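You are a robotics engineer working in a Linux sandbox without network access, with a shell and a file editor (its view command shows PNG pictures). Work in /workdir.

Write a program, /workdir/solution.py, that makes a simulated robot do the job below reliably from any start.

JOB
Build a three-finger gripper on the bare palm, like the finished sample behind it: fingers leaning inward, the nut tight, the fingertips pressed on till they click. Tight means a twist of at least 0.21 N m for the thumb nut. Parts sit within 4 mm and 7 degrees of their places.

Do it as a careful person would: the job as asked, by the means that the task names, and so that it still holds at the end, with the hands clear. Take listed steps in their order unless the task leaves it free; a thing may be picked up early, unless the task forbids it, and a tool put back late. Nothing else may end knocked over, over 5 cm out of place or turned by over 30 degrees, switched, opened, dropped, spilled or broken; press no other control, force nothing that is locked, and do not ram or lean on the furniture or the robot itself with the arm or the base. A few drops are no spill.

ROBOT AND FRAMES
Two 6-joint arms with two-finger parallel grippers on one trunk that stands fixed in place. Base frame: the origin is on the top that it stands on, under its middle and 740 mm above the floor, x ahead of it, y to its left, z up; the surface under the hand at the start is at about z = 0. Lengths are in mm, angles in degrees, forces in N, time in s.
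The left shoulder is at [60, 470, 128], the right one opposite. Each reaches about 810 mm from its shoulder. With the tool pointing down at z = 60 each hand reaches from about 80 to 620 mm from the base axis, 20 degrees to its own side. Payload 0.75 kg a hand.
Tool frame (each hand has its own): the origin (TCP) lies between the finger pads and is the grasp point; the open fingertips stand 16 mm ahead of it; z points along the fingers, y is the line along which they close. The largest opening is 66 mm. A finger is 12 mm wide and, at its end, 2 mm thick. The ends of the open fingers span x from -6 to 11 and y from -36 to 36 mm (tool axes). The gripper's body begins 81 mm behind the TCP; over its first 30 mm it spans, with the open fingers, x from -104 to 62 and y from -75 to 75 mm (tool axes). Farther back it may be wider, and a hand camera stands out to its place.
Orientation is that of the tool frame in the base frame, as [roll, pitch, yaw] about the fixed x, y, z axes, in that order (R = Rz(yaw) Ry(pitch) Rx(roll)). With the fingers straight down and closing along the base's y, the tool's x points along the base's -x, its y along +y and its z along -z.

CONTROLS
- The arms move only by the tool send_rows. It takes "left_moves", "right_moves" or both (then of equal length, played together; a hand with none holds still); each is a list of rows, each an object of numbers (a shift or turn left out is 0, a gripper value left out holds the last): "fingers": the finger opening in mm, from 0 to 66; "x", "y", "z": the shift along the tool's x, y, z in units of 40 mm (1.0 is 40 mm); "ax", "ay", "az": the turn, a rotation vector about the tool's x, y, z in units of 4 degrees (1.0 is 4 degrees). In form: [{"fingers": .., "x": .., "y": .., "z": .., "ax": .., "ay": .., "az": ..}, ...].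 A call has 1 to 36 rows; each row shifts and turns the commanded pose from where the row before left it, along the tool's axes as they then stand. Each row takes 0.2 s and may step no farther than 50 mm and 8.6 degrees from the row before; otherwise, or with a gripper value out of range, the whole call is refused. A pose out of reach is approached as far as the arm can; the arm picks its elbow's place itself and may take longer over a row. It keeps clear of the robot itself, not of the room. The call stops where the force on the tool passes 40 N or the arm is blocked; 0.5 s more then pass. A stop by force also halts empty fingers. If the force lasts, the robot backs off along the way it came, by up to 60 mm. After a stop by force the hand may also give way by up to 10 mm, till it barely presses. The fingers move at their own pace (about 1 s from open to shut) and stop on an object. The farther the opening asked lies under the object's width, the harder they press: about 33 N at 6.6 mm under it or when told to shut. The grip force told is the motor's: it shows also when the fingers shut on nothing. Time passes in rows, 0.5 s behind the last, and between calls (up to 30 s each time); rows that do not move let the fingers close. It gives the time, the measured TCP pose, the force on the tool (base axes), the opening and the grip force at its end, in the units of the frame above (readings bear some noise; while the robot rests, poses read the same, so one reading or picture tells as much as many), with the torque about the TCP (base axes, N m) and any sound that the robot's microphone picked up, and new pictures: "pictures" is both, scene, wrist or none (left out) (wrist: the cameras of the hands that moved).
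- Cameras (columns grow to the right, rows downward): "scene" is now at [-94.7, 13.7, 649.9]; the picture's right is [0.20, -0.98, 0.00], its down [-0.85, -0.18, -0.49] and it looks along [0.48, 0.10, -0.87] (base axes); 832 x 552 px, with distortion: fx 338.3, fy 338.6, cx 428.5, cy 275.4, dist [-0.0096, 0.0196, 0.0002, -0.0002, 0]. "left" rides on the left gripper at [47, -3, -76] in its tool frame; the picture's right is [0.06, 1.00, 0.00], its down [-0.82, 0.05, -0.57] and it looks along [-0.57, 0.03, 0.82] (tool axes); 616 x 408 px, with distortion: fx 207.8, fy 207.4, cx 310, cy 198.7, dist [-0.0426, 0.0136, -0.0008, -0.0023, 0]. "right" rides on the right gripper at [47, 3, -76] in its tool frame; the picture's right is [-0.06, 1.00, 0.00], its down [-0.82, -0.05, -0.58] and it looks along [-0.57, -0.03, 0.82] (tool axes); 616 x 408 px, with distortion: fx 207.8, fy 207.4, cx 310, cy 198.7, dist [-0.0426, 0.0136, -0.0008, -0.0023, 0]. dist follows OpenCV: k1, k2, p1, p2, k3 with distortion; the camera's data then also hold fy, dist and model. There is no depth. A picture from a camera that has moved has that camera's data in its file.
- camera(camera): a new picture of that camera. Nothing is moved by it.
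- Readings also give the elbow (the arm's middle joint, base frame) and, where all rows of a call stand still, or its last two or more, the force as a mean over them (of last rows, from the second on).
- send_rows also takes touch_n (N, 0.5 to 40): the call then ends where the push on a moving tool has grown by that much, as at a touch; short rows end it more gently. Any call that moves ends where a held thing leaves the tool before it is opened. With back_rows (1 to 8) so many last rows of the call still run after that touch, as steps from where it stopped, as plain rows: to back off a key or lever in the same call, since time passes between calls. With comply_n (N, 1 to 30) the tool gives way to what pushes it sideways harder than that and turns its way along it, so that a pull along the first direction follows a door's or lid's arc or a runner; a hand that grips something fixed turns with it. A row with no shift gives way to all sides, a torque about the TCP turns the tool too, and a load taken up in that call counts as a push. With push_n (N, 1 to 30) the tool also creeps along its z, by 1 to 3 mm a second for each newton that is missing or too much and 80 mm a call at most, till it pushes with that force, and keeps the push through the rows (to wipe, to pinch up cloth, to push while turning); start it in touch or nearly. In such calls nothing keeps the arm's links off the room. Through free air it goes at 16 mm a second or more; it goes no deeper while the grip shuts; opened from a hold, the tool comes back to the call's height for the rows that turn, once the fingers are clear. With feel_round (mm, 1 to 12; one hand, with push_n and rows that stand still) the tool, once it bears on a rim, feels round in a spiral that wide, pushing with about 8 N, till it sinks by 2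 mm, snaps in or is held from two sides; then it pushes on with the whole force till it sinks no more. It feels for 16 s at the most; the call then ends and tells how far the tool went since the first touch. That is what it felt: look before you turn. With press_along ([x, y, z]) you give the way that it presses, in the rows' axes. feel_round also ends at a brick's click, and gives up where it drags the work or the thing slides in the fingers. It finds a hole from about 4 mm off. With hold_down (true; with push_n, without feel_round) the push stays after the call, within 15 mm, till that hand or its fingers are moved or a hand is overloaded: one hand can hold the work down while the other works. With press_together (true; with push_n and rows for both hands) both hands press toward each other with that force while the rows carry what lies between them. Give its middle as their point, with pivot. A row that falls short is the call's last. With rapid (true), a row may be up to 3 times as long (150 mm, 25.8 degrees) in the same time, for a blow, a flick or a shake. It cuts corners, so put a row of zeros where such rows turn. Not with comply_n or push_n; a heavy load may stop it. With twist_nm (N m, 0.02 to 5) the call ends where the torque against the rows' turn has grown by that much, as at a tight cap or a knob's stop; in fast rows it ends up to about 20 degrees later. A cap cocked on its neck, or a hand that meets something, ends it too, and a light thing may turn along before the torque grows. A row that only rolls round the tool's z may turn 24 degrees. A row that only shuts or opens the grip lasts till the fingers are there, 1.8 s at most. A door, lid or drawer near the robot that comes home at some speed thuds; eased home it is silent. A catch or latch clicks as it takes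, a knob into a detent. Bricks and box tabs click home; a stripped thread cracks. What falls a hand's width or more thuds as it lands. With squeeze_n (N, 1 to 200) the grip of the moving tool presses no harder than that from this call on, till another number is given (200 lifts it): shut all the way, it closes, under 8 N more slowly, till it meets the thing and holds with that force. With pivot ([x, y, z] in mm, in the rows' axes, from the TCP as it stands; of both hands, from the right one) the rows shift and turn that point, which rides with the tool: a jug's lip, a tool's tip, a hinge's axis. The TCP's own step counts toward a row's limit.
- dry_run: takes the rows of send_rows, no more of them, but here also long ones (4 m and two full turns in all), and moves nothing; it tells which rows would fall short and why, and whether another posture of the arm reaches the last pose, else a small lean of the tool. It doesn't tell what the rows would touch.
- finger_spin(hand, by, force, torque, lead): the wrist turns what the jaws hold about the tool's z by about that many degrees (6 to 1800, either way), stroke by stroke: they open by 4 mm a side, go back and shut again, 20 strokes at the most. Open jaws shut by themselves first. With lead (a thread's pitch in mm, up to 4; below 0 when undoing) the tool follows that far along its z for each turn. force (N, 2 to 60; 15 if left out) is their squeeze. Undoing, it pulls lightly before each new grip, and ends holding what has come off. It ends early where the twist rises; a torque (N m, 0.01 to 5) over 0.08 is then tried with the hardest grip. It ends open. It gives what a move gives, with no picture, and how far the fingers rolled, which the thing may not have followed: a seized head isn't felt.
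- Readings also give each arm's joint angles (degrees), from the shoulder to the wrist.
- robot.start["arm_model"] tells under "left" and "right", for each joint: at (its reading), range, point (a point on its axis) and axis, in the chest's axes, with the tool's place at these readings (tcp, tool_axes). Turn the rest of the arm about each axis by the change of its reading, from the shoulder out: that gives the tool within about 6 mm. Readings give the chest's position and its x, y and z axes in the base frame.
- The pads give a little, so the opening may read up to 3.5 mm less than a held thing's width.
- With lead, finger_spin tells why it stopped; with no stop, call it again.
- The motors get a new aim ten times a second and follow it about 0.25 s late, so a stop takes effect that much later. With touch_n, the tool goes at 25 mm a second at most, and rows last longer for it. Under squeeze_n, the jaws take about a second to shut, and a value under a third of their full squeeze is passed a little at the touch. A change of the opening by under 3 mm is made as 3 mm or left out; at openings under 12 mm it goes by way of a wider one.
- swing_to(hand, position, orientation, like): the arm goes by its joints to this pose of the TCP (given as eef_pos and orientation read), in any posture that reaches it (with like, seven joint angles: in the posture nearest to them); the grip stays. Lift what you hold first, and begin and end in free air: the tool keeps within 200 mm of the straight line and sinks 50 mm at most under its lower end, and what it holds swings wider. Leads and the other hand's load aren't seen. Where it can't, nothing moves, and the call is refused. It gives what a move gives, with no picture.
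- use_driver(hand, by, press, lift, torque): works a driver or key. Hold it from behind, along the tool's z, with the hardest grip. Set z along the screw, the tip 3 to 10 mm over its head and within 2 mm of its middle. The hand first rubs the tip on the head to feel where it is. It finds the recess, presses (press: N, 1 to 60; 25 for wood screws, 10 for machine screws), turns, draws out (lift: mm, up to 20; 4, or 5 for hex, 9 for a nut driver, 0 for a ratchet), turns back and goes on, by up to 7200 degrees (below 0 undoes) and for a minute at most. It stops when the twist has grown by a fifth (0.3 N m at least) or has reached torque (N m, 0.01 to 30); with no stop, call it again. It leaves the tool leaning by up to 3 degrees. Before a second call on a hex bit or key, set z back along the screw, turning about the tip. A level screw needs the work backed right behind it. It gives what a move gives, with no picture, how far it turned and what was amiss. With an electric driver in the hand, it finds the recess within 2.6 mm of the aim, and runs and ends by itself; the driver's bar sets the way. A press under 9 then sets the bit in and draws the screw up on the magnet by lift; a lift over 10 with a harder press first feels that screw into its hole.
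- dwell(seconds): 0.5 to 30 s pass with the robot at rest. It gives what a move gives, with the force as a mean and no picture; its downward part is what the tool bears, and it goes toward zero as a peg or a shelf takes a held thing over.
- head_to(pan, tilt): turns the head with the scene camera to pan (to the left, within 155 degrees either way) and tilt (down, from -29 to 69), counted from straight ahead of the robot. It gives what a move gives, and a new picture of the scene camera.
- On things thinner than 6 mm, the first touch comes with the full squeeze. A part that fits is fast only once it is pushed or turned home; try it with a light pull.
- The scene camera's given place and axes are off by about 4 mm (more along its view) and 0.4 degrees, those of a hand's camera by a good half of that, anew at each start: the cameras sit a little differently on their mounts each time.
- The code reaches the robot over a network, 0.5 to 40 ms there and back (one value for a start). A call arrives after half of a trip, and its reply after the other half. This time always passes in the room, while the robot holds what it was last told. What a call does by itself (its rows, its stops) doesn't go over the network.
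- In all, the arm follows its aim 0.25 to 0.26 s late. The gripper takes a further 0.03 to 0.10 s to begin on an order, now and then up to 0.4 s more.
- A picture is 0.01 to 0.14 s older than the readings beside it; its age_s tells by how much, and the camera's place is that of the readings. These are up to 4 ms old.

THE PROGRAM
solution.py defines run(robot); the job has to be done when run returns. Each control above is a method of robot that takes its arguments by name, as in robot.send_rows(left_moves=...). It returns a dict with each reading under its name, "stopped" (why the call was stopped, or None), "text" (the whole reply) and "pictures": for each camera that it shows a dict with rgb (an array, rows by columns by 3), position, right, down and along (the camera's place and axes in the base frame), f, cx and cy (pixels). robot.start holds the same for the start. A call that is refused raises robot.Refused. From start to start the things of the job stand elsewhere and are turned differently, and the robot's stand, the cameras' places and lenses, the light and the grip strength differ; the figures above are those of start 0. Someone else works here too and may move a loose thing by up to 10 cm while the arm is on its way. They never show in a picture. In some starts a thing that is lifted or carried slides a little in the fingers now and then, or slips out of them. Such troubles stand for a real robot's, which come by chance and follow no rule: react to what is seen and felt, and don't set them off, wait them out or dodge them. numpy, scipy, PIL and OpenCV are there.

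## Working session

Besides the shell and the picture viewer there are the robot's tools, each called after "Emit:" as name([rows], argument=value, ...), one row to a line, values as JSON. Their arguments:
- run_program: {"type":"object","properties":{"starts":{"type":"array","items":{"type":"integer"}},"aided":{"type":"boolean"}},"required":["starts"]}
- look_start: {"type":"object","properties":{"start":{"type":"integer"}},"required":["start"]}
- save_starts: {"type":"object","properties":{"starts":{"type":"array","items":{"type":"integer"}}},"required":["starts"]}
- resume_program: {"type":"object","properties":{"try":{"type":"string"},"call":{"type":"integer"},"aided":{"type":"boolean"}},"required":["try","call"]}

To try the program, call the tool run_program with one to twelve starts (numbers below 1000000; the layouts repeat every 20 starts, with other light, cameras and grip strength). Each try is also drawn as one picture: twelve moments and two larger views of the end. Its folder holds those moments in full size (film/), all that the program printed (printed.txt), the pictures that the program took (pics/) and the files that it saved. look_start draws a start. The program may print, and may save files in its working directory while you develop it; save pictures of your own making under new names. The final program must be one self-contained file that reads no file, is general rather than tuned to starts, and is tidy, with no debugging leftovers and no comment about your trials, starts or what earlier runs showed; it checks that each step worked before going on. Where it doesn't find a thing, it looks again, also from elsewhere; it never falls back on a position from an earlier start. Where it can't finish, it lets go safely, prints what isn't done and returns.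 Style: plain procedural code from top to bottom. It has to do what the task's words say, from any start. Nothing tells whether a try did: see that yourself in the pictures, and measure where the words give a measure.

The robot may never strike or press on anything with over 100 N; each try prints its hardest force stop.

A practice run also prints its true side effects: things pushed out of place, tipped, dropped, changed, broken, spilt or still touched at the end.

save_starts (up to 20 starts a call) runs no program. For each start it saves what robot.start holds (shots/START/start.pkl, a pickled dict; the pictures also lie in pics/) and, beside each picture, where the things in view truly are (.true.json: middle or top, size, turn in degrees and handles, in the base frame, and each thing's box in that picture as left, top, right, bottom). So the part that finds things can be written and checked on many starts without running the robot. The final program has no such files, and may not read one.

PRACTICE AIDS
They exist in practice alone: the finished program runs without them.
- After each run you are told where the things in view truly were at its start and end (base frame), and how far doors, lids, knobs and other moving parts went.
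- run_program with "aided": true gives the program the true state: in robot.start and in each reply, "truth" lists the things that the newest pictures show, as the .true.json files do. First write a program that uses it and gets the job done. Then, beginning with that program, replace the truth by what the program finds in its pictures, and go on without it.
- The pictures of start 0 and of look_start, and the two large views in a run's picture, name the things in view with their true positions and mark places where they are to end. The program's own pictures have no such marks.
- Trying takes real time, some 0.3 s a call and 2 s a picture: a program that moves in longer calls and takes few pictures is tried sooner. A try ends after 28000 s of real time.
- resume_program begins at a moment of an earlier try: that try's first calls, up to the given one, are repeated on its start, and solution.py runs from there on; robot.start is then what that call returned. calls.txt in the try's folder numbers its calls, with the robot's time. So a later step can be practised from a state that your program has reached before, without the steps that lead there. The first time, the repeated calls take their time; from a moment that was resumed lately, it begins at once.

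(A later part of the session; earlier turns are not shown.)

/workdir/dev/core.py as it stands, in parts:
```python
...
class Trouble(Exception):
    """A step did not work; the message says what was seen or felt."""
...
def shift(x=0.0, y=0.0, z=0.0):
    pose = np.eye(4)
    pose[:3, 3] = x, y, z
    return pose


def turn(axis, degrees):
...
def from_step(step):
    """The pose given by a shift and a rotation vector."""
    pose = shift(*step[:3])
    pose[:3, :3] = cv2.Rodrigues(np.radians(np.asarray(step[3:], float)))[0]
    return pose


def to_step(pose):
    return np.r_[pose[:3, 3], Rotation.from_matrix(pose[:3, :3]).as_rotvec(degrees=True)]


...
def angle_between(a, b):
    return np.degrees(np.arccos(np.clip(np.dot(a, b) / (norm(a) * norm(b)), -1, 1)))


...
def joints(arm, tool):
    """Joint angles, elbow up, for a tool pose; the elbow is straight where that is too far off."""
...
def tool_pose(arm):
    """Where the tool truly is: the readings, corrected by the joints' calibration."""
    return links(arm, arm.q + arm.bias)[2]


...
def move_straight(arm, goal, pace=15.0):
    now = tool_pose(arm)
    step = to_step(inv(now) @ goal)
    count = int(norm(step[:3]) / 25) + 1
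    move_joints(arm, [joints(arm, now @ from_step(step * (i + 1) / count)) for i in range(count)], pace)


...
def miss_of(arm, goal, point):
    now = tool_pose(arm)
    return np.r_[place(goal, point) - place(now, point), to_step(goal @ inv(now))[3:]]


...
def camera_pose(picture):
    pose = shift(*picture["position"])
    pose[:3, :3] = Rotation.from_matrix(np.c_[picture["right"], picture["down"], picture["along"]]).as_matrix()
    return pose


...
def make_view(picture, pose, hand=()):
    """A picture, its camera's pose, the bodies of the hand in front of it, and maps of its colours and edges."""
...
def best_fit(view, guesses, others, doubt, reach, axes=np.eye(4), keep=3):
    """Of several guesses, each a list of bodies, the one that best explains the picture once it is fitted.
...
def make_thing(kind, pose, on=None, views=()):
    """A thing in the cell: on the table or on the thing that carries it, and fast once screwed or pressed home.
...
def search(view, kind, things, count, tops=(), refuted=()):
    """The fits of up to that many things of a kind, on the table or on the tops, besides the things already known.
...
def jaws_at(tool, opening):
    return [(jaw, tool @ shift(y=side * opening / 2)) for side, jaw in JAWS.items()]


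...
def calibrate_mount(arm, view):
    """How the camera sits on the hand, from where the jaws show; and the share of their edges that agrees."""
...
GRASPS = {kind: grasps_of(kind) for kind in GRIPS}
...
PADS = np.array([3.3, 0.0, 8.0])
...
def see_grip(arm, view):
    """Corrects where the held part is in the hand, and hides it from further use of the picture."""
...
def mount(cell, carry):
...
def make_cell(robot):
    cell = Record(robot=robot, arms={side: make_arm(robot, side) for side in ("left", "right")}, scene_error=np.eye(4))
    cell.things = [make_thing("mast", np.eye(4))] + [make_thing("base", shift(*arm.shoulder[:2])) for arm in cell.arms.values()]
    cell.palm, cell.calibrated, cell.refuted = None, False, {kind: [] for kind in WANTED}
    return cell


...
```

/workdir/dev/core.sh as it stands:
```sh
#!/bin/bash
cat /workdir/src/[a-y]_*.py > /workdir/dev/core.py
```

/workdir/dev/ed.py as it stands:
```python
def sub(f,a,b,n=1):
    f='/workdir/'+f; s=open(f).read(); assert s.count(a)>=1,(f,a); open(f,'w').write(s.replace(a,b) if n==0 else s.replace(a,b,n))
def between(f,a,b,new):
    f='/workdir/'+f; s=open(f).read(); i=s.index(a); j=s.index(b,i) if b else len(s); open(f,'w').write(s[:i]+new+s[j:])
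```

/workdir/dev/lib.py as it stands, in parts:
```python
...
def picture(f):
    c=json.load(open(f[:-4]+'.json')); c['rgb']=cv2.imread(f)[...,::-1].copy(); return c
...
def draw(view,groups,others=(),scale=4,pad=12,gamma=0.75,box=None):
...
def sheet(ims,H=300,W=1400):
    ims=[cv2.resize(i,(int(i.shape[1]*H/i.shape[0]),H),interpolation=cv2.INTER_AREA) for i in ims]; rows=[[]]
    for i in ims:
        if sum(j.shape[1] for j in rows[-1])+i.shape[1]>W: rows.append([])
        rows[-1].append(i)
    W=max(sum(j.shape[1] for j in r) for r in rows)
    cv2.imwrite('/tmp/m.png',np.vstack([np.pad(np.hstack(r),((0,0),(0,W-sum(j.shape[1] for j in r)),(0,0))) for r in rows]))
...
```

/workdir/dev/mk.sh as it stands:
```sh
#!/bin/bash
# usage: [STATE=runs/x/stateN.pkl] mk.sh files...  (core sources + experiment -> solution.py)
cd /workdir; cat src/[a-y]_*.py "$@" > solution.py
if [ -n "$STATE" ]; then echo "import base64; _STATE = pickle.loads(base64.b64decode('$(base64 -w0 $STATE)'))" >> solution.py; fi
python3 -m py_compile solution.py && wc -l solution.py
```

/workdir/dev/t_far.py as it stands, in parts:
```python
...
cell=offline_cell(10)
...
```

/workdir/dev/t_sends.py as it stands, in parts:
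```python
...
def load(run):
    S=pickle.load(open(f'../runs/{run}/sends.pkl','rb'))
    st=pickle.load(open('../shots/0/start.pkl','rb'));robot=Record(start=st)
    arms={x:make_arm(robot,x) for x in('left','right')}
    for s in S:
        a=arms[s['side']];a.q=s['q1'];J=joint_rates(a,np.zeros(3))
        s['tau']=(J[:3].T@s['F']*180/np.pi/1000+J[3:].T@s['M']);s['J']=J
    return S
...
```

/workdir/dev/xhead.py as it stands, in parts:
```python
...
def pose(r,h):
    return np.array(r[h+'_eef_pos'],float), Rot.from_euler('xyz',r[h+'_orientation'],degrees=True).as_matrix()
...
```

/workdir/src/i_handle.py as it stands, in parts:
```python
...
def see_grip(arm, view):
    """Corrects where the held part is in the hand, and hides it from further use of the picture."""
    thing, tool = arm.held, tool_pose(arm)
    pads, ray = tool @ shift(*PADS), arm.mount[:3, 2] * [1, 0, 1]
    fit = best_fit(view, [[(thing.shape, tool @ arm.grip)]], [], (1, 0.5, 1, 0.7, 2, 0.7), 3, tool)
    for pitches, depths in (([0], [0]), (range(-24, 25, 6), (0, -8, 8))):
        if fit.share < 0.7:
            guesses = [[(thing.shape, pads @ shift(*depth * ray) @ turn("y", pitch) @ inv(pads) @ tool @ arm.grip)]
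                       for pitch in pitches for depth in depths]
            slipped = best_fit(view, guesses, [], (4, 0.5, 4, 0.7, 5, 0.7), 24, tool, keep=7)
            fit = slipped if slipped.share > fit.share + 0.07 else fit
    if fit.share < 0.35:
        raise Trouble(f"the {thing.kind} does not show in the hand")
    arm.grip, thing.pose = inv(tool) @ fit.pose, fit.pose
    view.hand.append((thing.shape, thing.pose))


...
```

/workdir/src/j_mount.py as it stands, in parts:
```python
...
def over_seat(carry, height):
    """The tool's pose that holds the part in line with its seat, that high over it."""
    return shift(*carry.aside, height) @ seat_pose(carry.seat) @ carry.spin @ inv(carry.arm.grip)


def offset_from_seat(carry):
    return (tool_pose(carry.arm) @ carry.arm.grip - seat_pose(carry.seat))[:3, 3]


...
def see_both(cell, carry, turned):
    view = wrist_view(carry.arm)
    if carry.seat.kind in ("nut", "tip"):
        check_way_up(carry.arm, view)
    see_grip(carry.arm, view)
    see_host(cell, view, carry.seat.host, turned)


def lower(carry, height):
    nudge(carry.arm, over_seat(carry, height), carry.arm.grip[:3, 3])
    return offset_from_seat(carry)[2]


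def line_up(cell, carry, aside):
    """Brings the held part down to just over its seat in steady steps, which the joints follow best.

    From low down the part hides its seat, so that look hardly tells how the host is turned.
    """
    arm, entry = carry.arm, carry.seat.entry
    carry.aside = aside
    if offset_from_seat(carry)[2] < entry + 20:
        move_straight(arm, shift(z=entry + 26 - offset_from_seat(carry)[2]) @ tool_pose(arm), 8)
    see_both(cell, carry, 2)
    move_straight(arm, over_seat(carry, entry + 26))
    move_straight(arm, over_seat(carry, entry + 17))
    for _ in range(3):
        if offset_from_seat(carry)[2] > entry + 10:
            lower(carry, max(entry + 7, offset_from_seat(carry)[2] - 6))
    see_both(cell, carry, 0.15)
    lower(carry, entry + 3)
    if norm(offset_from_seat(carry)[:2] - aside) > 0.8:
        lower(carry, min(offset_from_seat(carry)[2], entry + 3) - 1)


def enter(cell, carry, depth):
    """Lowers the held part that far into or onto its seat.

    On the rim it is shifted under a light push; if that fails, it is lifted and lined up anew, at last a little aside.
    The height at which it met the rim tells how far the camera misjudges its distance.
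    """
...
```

View /tmp/m.png

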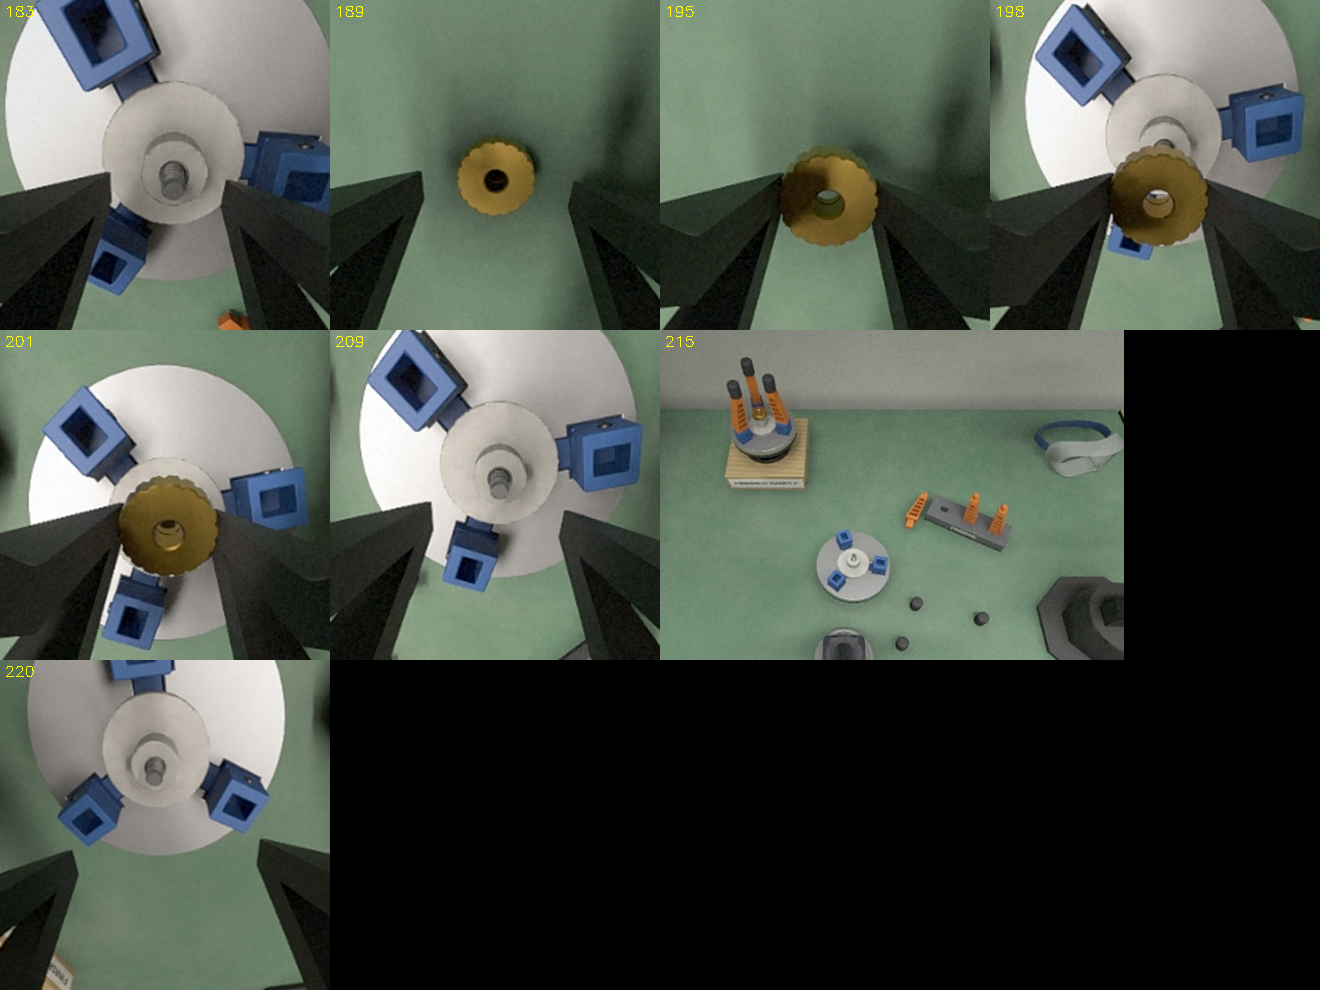

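```bash
cd /workdir && cat runs/043_start286/pics/201_left.json | head -c 700; echo; python - <<'EOF'
import json
for n in (195,198,201,209): 
    c=json.load(open(f'runs/043_start286/pics/{n}_left.json')); print(n,c['position'],c['along'],{k:v for k,v in c.items() if k not in('position','along','right','down','dist')})
EOF
cat src/g_seats.py; grep -n '"nut"' -B1 -A6 src/b_shapes.py | head -60
```

```text
{"position": [156.8, -0.8, 211.6], "right": [0.9628, 0.2694, 0.0199], "down": [0.2521, -0.9224, 0.2926], "along": [0.0972, -0.2767, -0.956], "f": 207.8, "cx": 310.0, "cy": 198.7, "fy": 207.4, "dist": [-0.0426, 0.0136, -0.0008, -0.0023, 0], "model": "radial", "age_s": 0.027}
195 [66.4, 268.6, 129.9] [0.1012, -0.5613, -0.8214] {'f': 207.8, 'cx': 310.0, 'cy': 198.7, 'fy': 207.4, 'model': 'radial', 'age_s': 0.023}
198 [151.0, 26.1, 214.7] [0.1304, -0.5735, -0.8087] {'f': 207.8, 'cx': 310.0, 'cy': 198.7, 'fy': 207.4, 'model': 'radial', 'age_s': 0.039}
201 [156.8, -0.8, 211.6] [0.0972, -0.2767, -0.956] {'f': 207.8, 'cx': 310.0, 'cy': 198.7, 'fy': 207.4, 'model': 'radial', 'age_s': 0.027}
209 [153.4, 23.9, 213.0] [0.1369, -0.5667, -0.8125] {'f': 207.8, 'cx': 310.0, 'cy': 198.7, 'fy': 207.4, 'model': 'radial', 'age_s': 0.048}


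# ---------------------------------------------------------------- seats

def make_seats(cell, kind, places):
    """Those of the places that are free. Each is a host, a pose in it, and the height at which a part enters."""
    seats = [Record(kind=kind, host=host, offset=offset, entry=entry) for host, offset, entry in places]
    parts = [part for part in of_kind(cell, kind) if part.on]
    return [seat for seat in seats if all(norm((part.pose - seat_pose(seat))[:3, 3]) > 15 for part in parts)]


def seat_pose(seat):
    return seat.host.pose @ seat.offset


def seat_of(thing):
    """The seat that a mounted part has."""
    return Record(kind=thing.kind, host=thing.on, offset=inv(thing.on.pose) @ thing.pose, entry=12)


def open_seats(cell, kind):
    """The free seats of the gripper for that kind of part."""
    places = {"knuckle": [(cell.palm, turn("z", yaw) @ shift(48.5, 0, PALM_TOP - 12), 12) for yaw in (0, 120, 240)],
              "plate": [(cell.palm, shift(z=PALM_TOP), STUD_TOP - PALM_TOP)],
              "nut": [(cell.palm, shift(z=PALM_TOP + 22), STUD_TOP - PALM_TOP - 22)],
              "finger": [(knuckle, shift(z=20), 18) for knuckle in mounted(cell, "knuckle")],
              "tip": [(finger, shift(PEG_X, 0, 89), 9) for finger in mounted(cell, "finger")]}
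    return make_seats(cell, kind, places[kind])


def open_slots(cell):
    return make_seats(cell, "finger", [(holder, slot @ turn("z", way), 18)
                                       for holder in of_kind(cell, "holder") for slot in SLOTS for way in (0, 180)])
79-               "tip": [np.eye(4), shift(z=27) @ turn("x", 180)],
80:               "nut": [np.eye(4), shift(z=20) @ turn("x", 180)]}
81-
82-
83-def palm_shape():
84-    half = [(19.2, 8.05), (35.3, 8.05), (35.3, 13.1), (61.7, 13.1)]
85-    pocket = [[x, -y, PALM_TOP] for x, y in half] + [[x, y, PALM_TOP] for x, y in half[::-1]]
86-    edges = [ring(69, PALM_TOP, 110), ring(69, PALM_TOP - 11.5, 40)]
--
128-                        [(11.9, 5.4, 22, 0)], colour="white", sides=[(0, 0, 1), (16.6, 0, 17.1)], period=0),
129:    "nut": make_shape([lathe((14.8, 5), (14.8, 15)), lathe((8.3, 0), (8.3, 6))],
130-                      [ring(14.8, 15, 40), ring(14.8, 5, 40), ring(4.9, 15, 16), ring(8.3, 0, 24)],
131-                      [(14.8, 5, 15, 0), (8.3, 0, 5, 0)], [(-UP, ring(8.3, 5, 24)), (-UP, ring(4.9, 0, 16))],
132-                      colour="brass", sides=[(0, 0, 1), (1, 0, 0)], period=0),
133-    "tip": make_shape([lathe((11, 0), (11, 22), (9.6, 25.1), (6, 26.7))], [ring(11, 0.5, 40)], [(11, 0.5, 22, 0)],
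134-                      [(-UP, ring(5, 0, 20))], [(11, 26.5, 4.6)], colour="black", sides=[(1, 0, 0), (0, 0, 1)], period=0),
135-    "holder": make_shape([block(-85, 85, 28, 0, 24)], [prism_edges(block(-85, 85, 28, 0, 24), 6)], spacing=8,
```

```bash
cd /workdir/dev && ./core.sh && export OMP_NUM_THREADS=1 OPENBLAS_NUM_THREADS=1 && cat > t_286.py <<'EOF'
from lib import *
st=pickle.load(open('../shots/6/start.pkl','rb')); cell=make_cell(Record(start=st)); arm=cell.arms['left']
d='../runs/043_start286/pics/'
def setup(n,opening):
    c=picture(d+'%03d_left.png'%n); arm.read=camera_pose(c)@inv(arm.nominal_mount); arm.q=joints(arm,arm.read); arm.opening=opening
    v=make_view(c,tool_pose(arm)@arm.mount,jaws_at(tool_pose(arm),opening)); v.colours['white']=v.colours['grey']; return v
ms=[calibrate_mount(arm,setup(n,65.9)) for n in (11,14,17,19,23)]
best=max(s for _,s in ms); arm.mount=arm.nominal_mount@from_step(np.median([m for m,s in ms if s>best-.08],axis=0))
v=setup(195,28.6); tool=tool_pose(arm); print('tool z',tool[:3,2])
g=min(GRASPS['nut'],key=lambda g:angle_between(inv(g.pose)[:3,2],tool[2,:3])+g.cost)
nut=make_thing('nut',tool@inv(g.pose)); arm.held,arm.grasp,arm.grip=nut,g,inv(g.pose); ims=[]
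for n in (195,198,201):
    v=setup(n,28.6); tool=tool_pose(arm); pads,ray=tool@shift(*PADS),arm.mount[:3,2]*[1,0,1]
    fit=best_fit(v,[[(nut.shape,tool@arm.grip)]],[],(1,0.5,1,0.7,2,0.7),3,tool); print(n,'plain %.2f amt %.0f'%(fit.share,fit.amount),to_step(inv(tool)@fit.pose@g.pose))
    for p in range(-24,25,6):
        f=best_fit(v,[[(nut.shape,pads@shift(*dd*ray)@turn('y',p)@inv(pads)@tool@arm.grip)] for dd in (0,-8,8)],[],(4,0.5,4,0.7,5,0.7),24,tool,keep=3)
        print('   ',p,'%.2f amt %.0f cover %.2f'%(f.share,f.amount,f.cover),to_step(inv(tool)@f.pose@g.pose))
    see_grip(arm,v); print(' ->',to_step(arm.grip@g.pose)); v.hand=v.hand[:2]
    ims.append(draw(v,[[(nut.shape,nut.pose)]],scale=400))
sheet(ims,400)
EOF
python t_286.py
```

```text
tool z [-0.03 -0.   -1.  ]
195 plain 0.76 amt 53 [ 0.37  0.02 -1.39  0.07  0.71 -0.  ]
    -24 0.48 amt 29 cover 0.85 [ -0.74   0.62   4.16   0.19 -16.46   0.01]
    -18 0.55 amt 33 cover 0.83 [  1.19  -0.04   0.62  -0.05 -16.39  -0.01]
    -12 0.53 amt 35 cover 0.86 [ -1.04   0.5    3.4    0.23 -10.47   0.02]
    -6 0.73 amt 51 cover 0.81 [ 0.52  0.02 -1.82 -0.04  1.21  0.  ]
    0 0.73 amt 51 cover 0.81 [ 0.5   0.02 -1.84 -0.05  1.45  0.  ]
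    6 0.73 amt 51 cover 0.81 [ 0.53  0.03 -2.   -0.08  1.83 -0.  ]
    12 0.73 amt 51 cover 0.81 [ 0.49  0.03 -2.01 -0.09  2.12 -0.01]
    18 0.41 amt 26 cover 0.86 [-4.69 -0.02  1.56 -0.05 14.47  0.  ]
    24 0.36 amt 23 cover 0.86 [-5.36  0.01  1.44  0.01 18.36 -0.  ]
 -> [ 0.37  0.02 -1.39  0.07  0.71 -0.  ]
198 plain 0.64 amt 44 [ 0.83  0.4  -1.39  0.45 -0.17  0.  ]
    -24 0.77 amt 42 cover 0.85 [  0.83   0.15   2.65   0.12 -17.84   0.03]
    -18 0.78 amt 44 cover 0.85 [  0.75   0.14   2.73   0.16 -17.46   0.03]
    -12 0.69 amt 44 cover 0.85 [  0.55   0.12   2.15   0.01 -12.84  -0.  ]
    -6 0.72 amt 47 cover 0.85 [  0.51   0.12   2.05  -0.04 -11.68  -0.01]
    0 0.67 amt 46 cover 0.80 [ 1.1   0.32 -1.6   0.29 -1.34  0.01]
    6 0.63 amt 43 cover 0.81 [ 0.74  0.4  -1.56  0.48  0.62  0.02]
    12 0.59 amt 41 cover 0.81 [-0.27  0.13 -1.63  0.23  5.54 -0.  ]
    18 0.41 amt 28 cover 0.87 [-7.29  0.44 10.87  0.19 18.79 -0.03]
    24 0.41 amt 27 cover 0.83 [-3.81  0.37 -1.86  0.25 21.54 -0.04]
 -> [  0.51   0.12   2.05  -0.04 -11.68  -0.01]
201 plain 0.51 amt 33 [  0.4   -0.08   2.14  -0.17 -11.35  -0.02]
    -24 0.66 amt 33 cover 0.87 [  2.94   0.07   2.19  -0.09 -32.81  -0.02]
    -18 0.63 amt 30 cover 0.87 [  2.16   0.09   2.45  -0.05 -28.06  -0.04]
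    -12 0.69 amt 33 cover 0.87 [  1.34   0.15   2.8   -0.03 -22.93  -0.08]
    -6 0.64 amt 42 cover 0.83 [  3.68  -0.01  -2.69  -0.02 -12.66  -0.01]
    0 0.68 amt 44 cover 0.84 [  3.42  -0.13  -2.21  -0.09 -12.04  -0.02]
    6 0.74 amt 52 cover 0.82 [ 1.67 -0.02 -3.02 -0.05 -3.06 -0.01]
    12 0.75 amt 53 cover 0.82 [ 1.68 -0.03 -3.12 -0.06 -2.78 -0.01]
    18 0.75 amt 52 cover 0.84 [ 0.4  -0.12 -1.44 -0.36  1.29 -0.02]
    24 0.64 amt 45 cover 0.84 [-0.4   0.   -1.38 -0.1   5.67 -0.  ]
 -> [ 0.34 -0.14 -1.15 -0.3   0.91 -0.  ]
```

View /tmp/m.png

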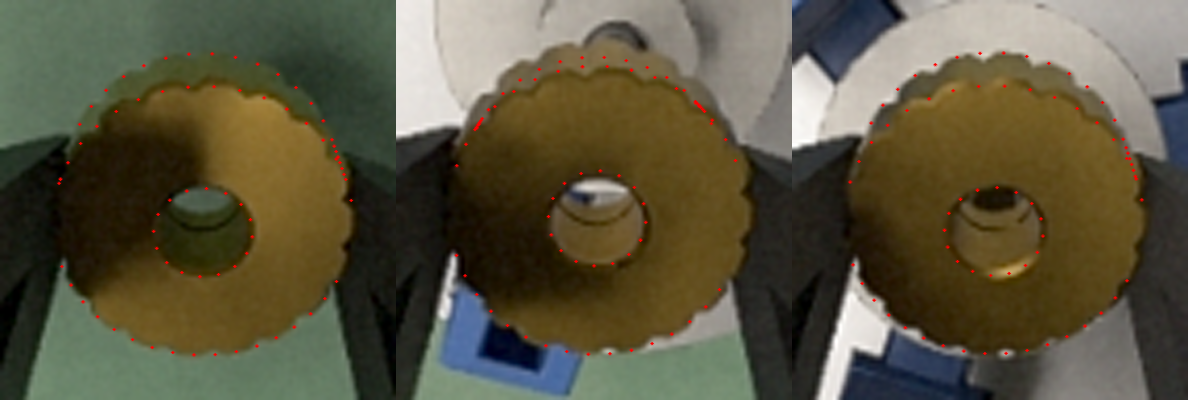

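```bash
cd /workdir && python - <<'EOF'
import glob,re,numpy as np,collections
S=collections.defaultdict(list)
for f in sorted(glob.glob('runs/0[34]*_start*/out.txt')):
    if int(f[5:8])<33: continue
    kind=None;n=0
    L=open(f).read().split('\n')
    for i,l in enumerate(L):
        m=re.search(r' plan (\w+) ',l)
        if m: kind=m.group(1);n=0
        m=re.search(r'grip share ([\d.]+) amt (\d+) change \[([^\]]*)\]',l)
        if m:
            c=np.array(m.group(3).split(),float); n+=1
            S[kind,min(n,4)].append(abs(c[2]))
            if abs(c[2])>5: print(f[5:17],kind,n,l.strip()[:110])
for k in sorted(S): a=np.array(S[k]); print(k,len(a),np.percentile(a,[50,90,99]).round(1),(a>4).sum())
EOF
```

```text
033_start198 tip 2 578   grip share 0.69 amt 28 change [-3.15  2.23 14.16] vs plan [-2.85 -0.85  2.28  0.05 14.96 -0.01] open 20.
036_start216 knuckle 2 70   grip share 0.79 amt 75 change [ 2.4   6.37 -5.98] vs plan [ 2.99  0.01  4.65 -0.28 -6.42  0.06] open 23.1
037_start218 tip 1 768  grip share 0.79 amt 33 change [ 1.78 -3.96 -5.68] vs plan [ 2.22  0.03 -3.24 -0.01 -5.34  0.  ] open 19.7
038_start245 plate 2 176   grip share 0.61 amt 62 change [-0.86  1.43  7.22] vs plan [-0.2   0.04  0.84 -0.18  7.56  0.12] open 22.
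040_start260 tip 1 517  grip share 0.77 amt 27 change [ -2.27   4.32 -11.64] vs plan [ -0.98  -0.29   3.74   0.03 -11.76   0.02] 
040_start265 plate 2 158   grip share 0.55 amt 55 change [-0.72  1.11  5.52] vs plan [-1.86 -0.24  1.68 -0.43  5.96  0.28] open 22.
040_start265 plate 3 163   grip share 0.58 amt 55 change [ 1.01 -1.71 -5.12] vs plan [-0.99 -0.14 -0.2  -0.3   0.84  0.16] open 22.
('finger', 1) 201 [0.3 1.2 2.6] 0
('finger', 2) 187 [0.2 0.6 1.5] 0
('finger', 3) 177 [0.1 0.4 1. ] 0
('finger', 4) 12 [0.6 1.4 2.1] 0
('knuckle', 1) 216 [0.3 0.8 2. ] 0
('knuckle', 2) 199 [0.3 0.8 3.3] 1
('knuckle', 3) 184 [0.1 0.4 1.4] 0
('knuckle', 4) 149 [0.1 0.8 4. ] 2
('nut', 1) 74 [0.9 1.8 2.5] 0
('nut', 2) 63 [0.6 2.1 3.7] 1
('nut', 3) 56 [0.3 1.  2.5] 0
('plate', 1) 61 [0.4 1.5 2.6] 0
('plate', 2) 57 [0.2 1.1 6.3] 2
('plate', 3) 57 [0.2 0.9 3.5] 1
('tip', 1) 188 [0.6 1.3 3.2] 2
('tip', 2) 173 [0.2 0.5 2.1] 1
('tip', 3) 165 [0.6 0.8 1.2] 0
```

```bash
cd /workdir && PYTHONPATH=dev python - <<'EOF'
from ed import sub
sub('src/i_handle.py','''            fit = slipped if slipped.share > fit.share + 0.07 else fit
''','''            fit = slipped if slipped.share > fit.share + 0.07 and slipped.amount > 1.1 * fit.amount else fit
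''')
sub('src/j_mount.py','''    From low down the part hides its seat, so that look hardly tells how the host is turned.
    """''','''    From low down the part hides its seat, so that look hardly tells how the host is turned.
    If it calls for more than a small move, the part comes down anew.
    """''')
sub('src/j_mount.py','''    move_straight(arm, over_seat(carry, entry + 26))
    move_straight(arm, over_seat(carry, entry + 17))
    for _ in range(3):
        if offset_from_seat(carry)[2] > entry + 10:
            lower(carry, max(entry + 7, offset_from_seat(carry)[2] - 6))
    see_both(cell, carry, 0.15)
    lower(carry, entry + 3)
''','''    for _ in range(3):
        move_straight(arm, over_seat(carry, entry + 26))
        move_straight(arm, over_seat(carry, entry + 17))
        for _ in range(3):
            if offset_from_seat(carry)[2] > entry + 10:
                lower(carry, max(entry + 7, offset_from_seat(carry)[2] - 6))
        see_both(cell, carry, 0.15)
        miss = miss_of(arm, over_seat(carry, 0), arm.grip[:3, 3])
        if norm(miss[:2]) < 6 and norm(miss[3:]) < 6:
            break
    else:
        raise Trouble(f"the {carry.seat.kind} does not line up with its seat")
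    lower(carry, entry + 3)
''')
EOF
python - <<'EOF'
import glob,re,numpy as np
A=[]
for f in sorted(glob.glob('/workdir/runs/0[34]*_start*/out.txt')):
    if int(f.split('runs/')[1][:3])<36: continue
    L=open(f).read().split('\n')
    last=None
    for i,l in enumerate(L):
        m=re.search(r'lower \S+ at \[([^\]]*)\] rot \[([^\]]*)\]',l)
        if m: last=(np.array(m.group(1).split(),float),np.array(m.group(2).split(),float))
        elif 'grip share' in l and i and ' lower ' in L[i-1]: A.append((np.linalg.norm(last[0][:2]),np.linalg.norm(last[1])))
A=np.array(A);print(len(A),np.percentile(A,[50,90,99,100],axis=0))
EOF
dev/core.sh; cd dev; OMP_NUM_THREADS=1 python t_286.py | grep -e '->'
```

```text
559 [[0.80099938 0.31921779]
 [1.66800782 0.65679484]
 [2.65430665 1.02934889]
 [3.38245473 1.66349031]]
 -> [ 0.37  0.02 -1.39  0.07  0.71 -0.  ]
 -> [ 0.83  0.4  -1.39  0.45 -0.17  0.  ]
 -> [ 1.    0.21 -1.52  0.48 -1.24  0.01]
```

```bash
cd /workdir && dev/mk.sh && awk 'length>130' solution.py | wc -l; cp solution.py dev/keep/final_044.py; cp -r src dev/keep/src_run044
```

```text
2186 solution.py
0
```

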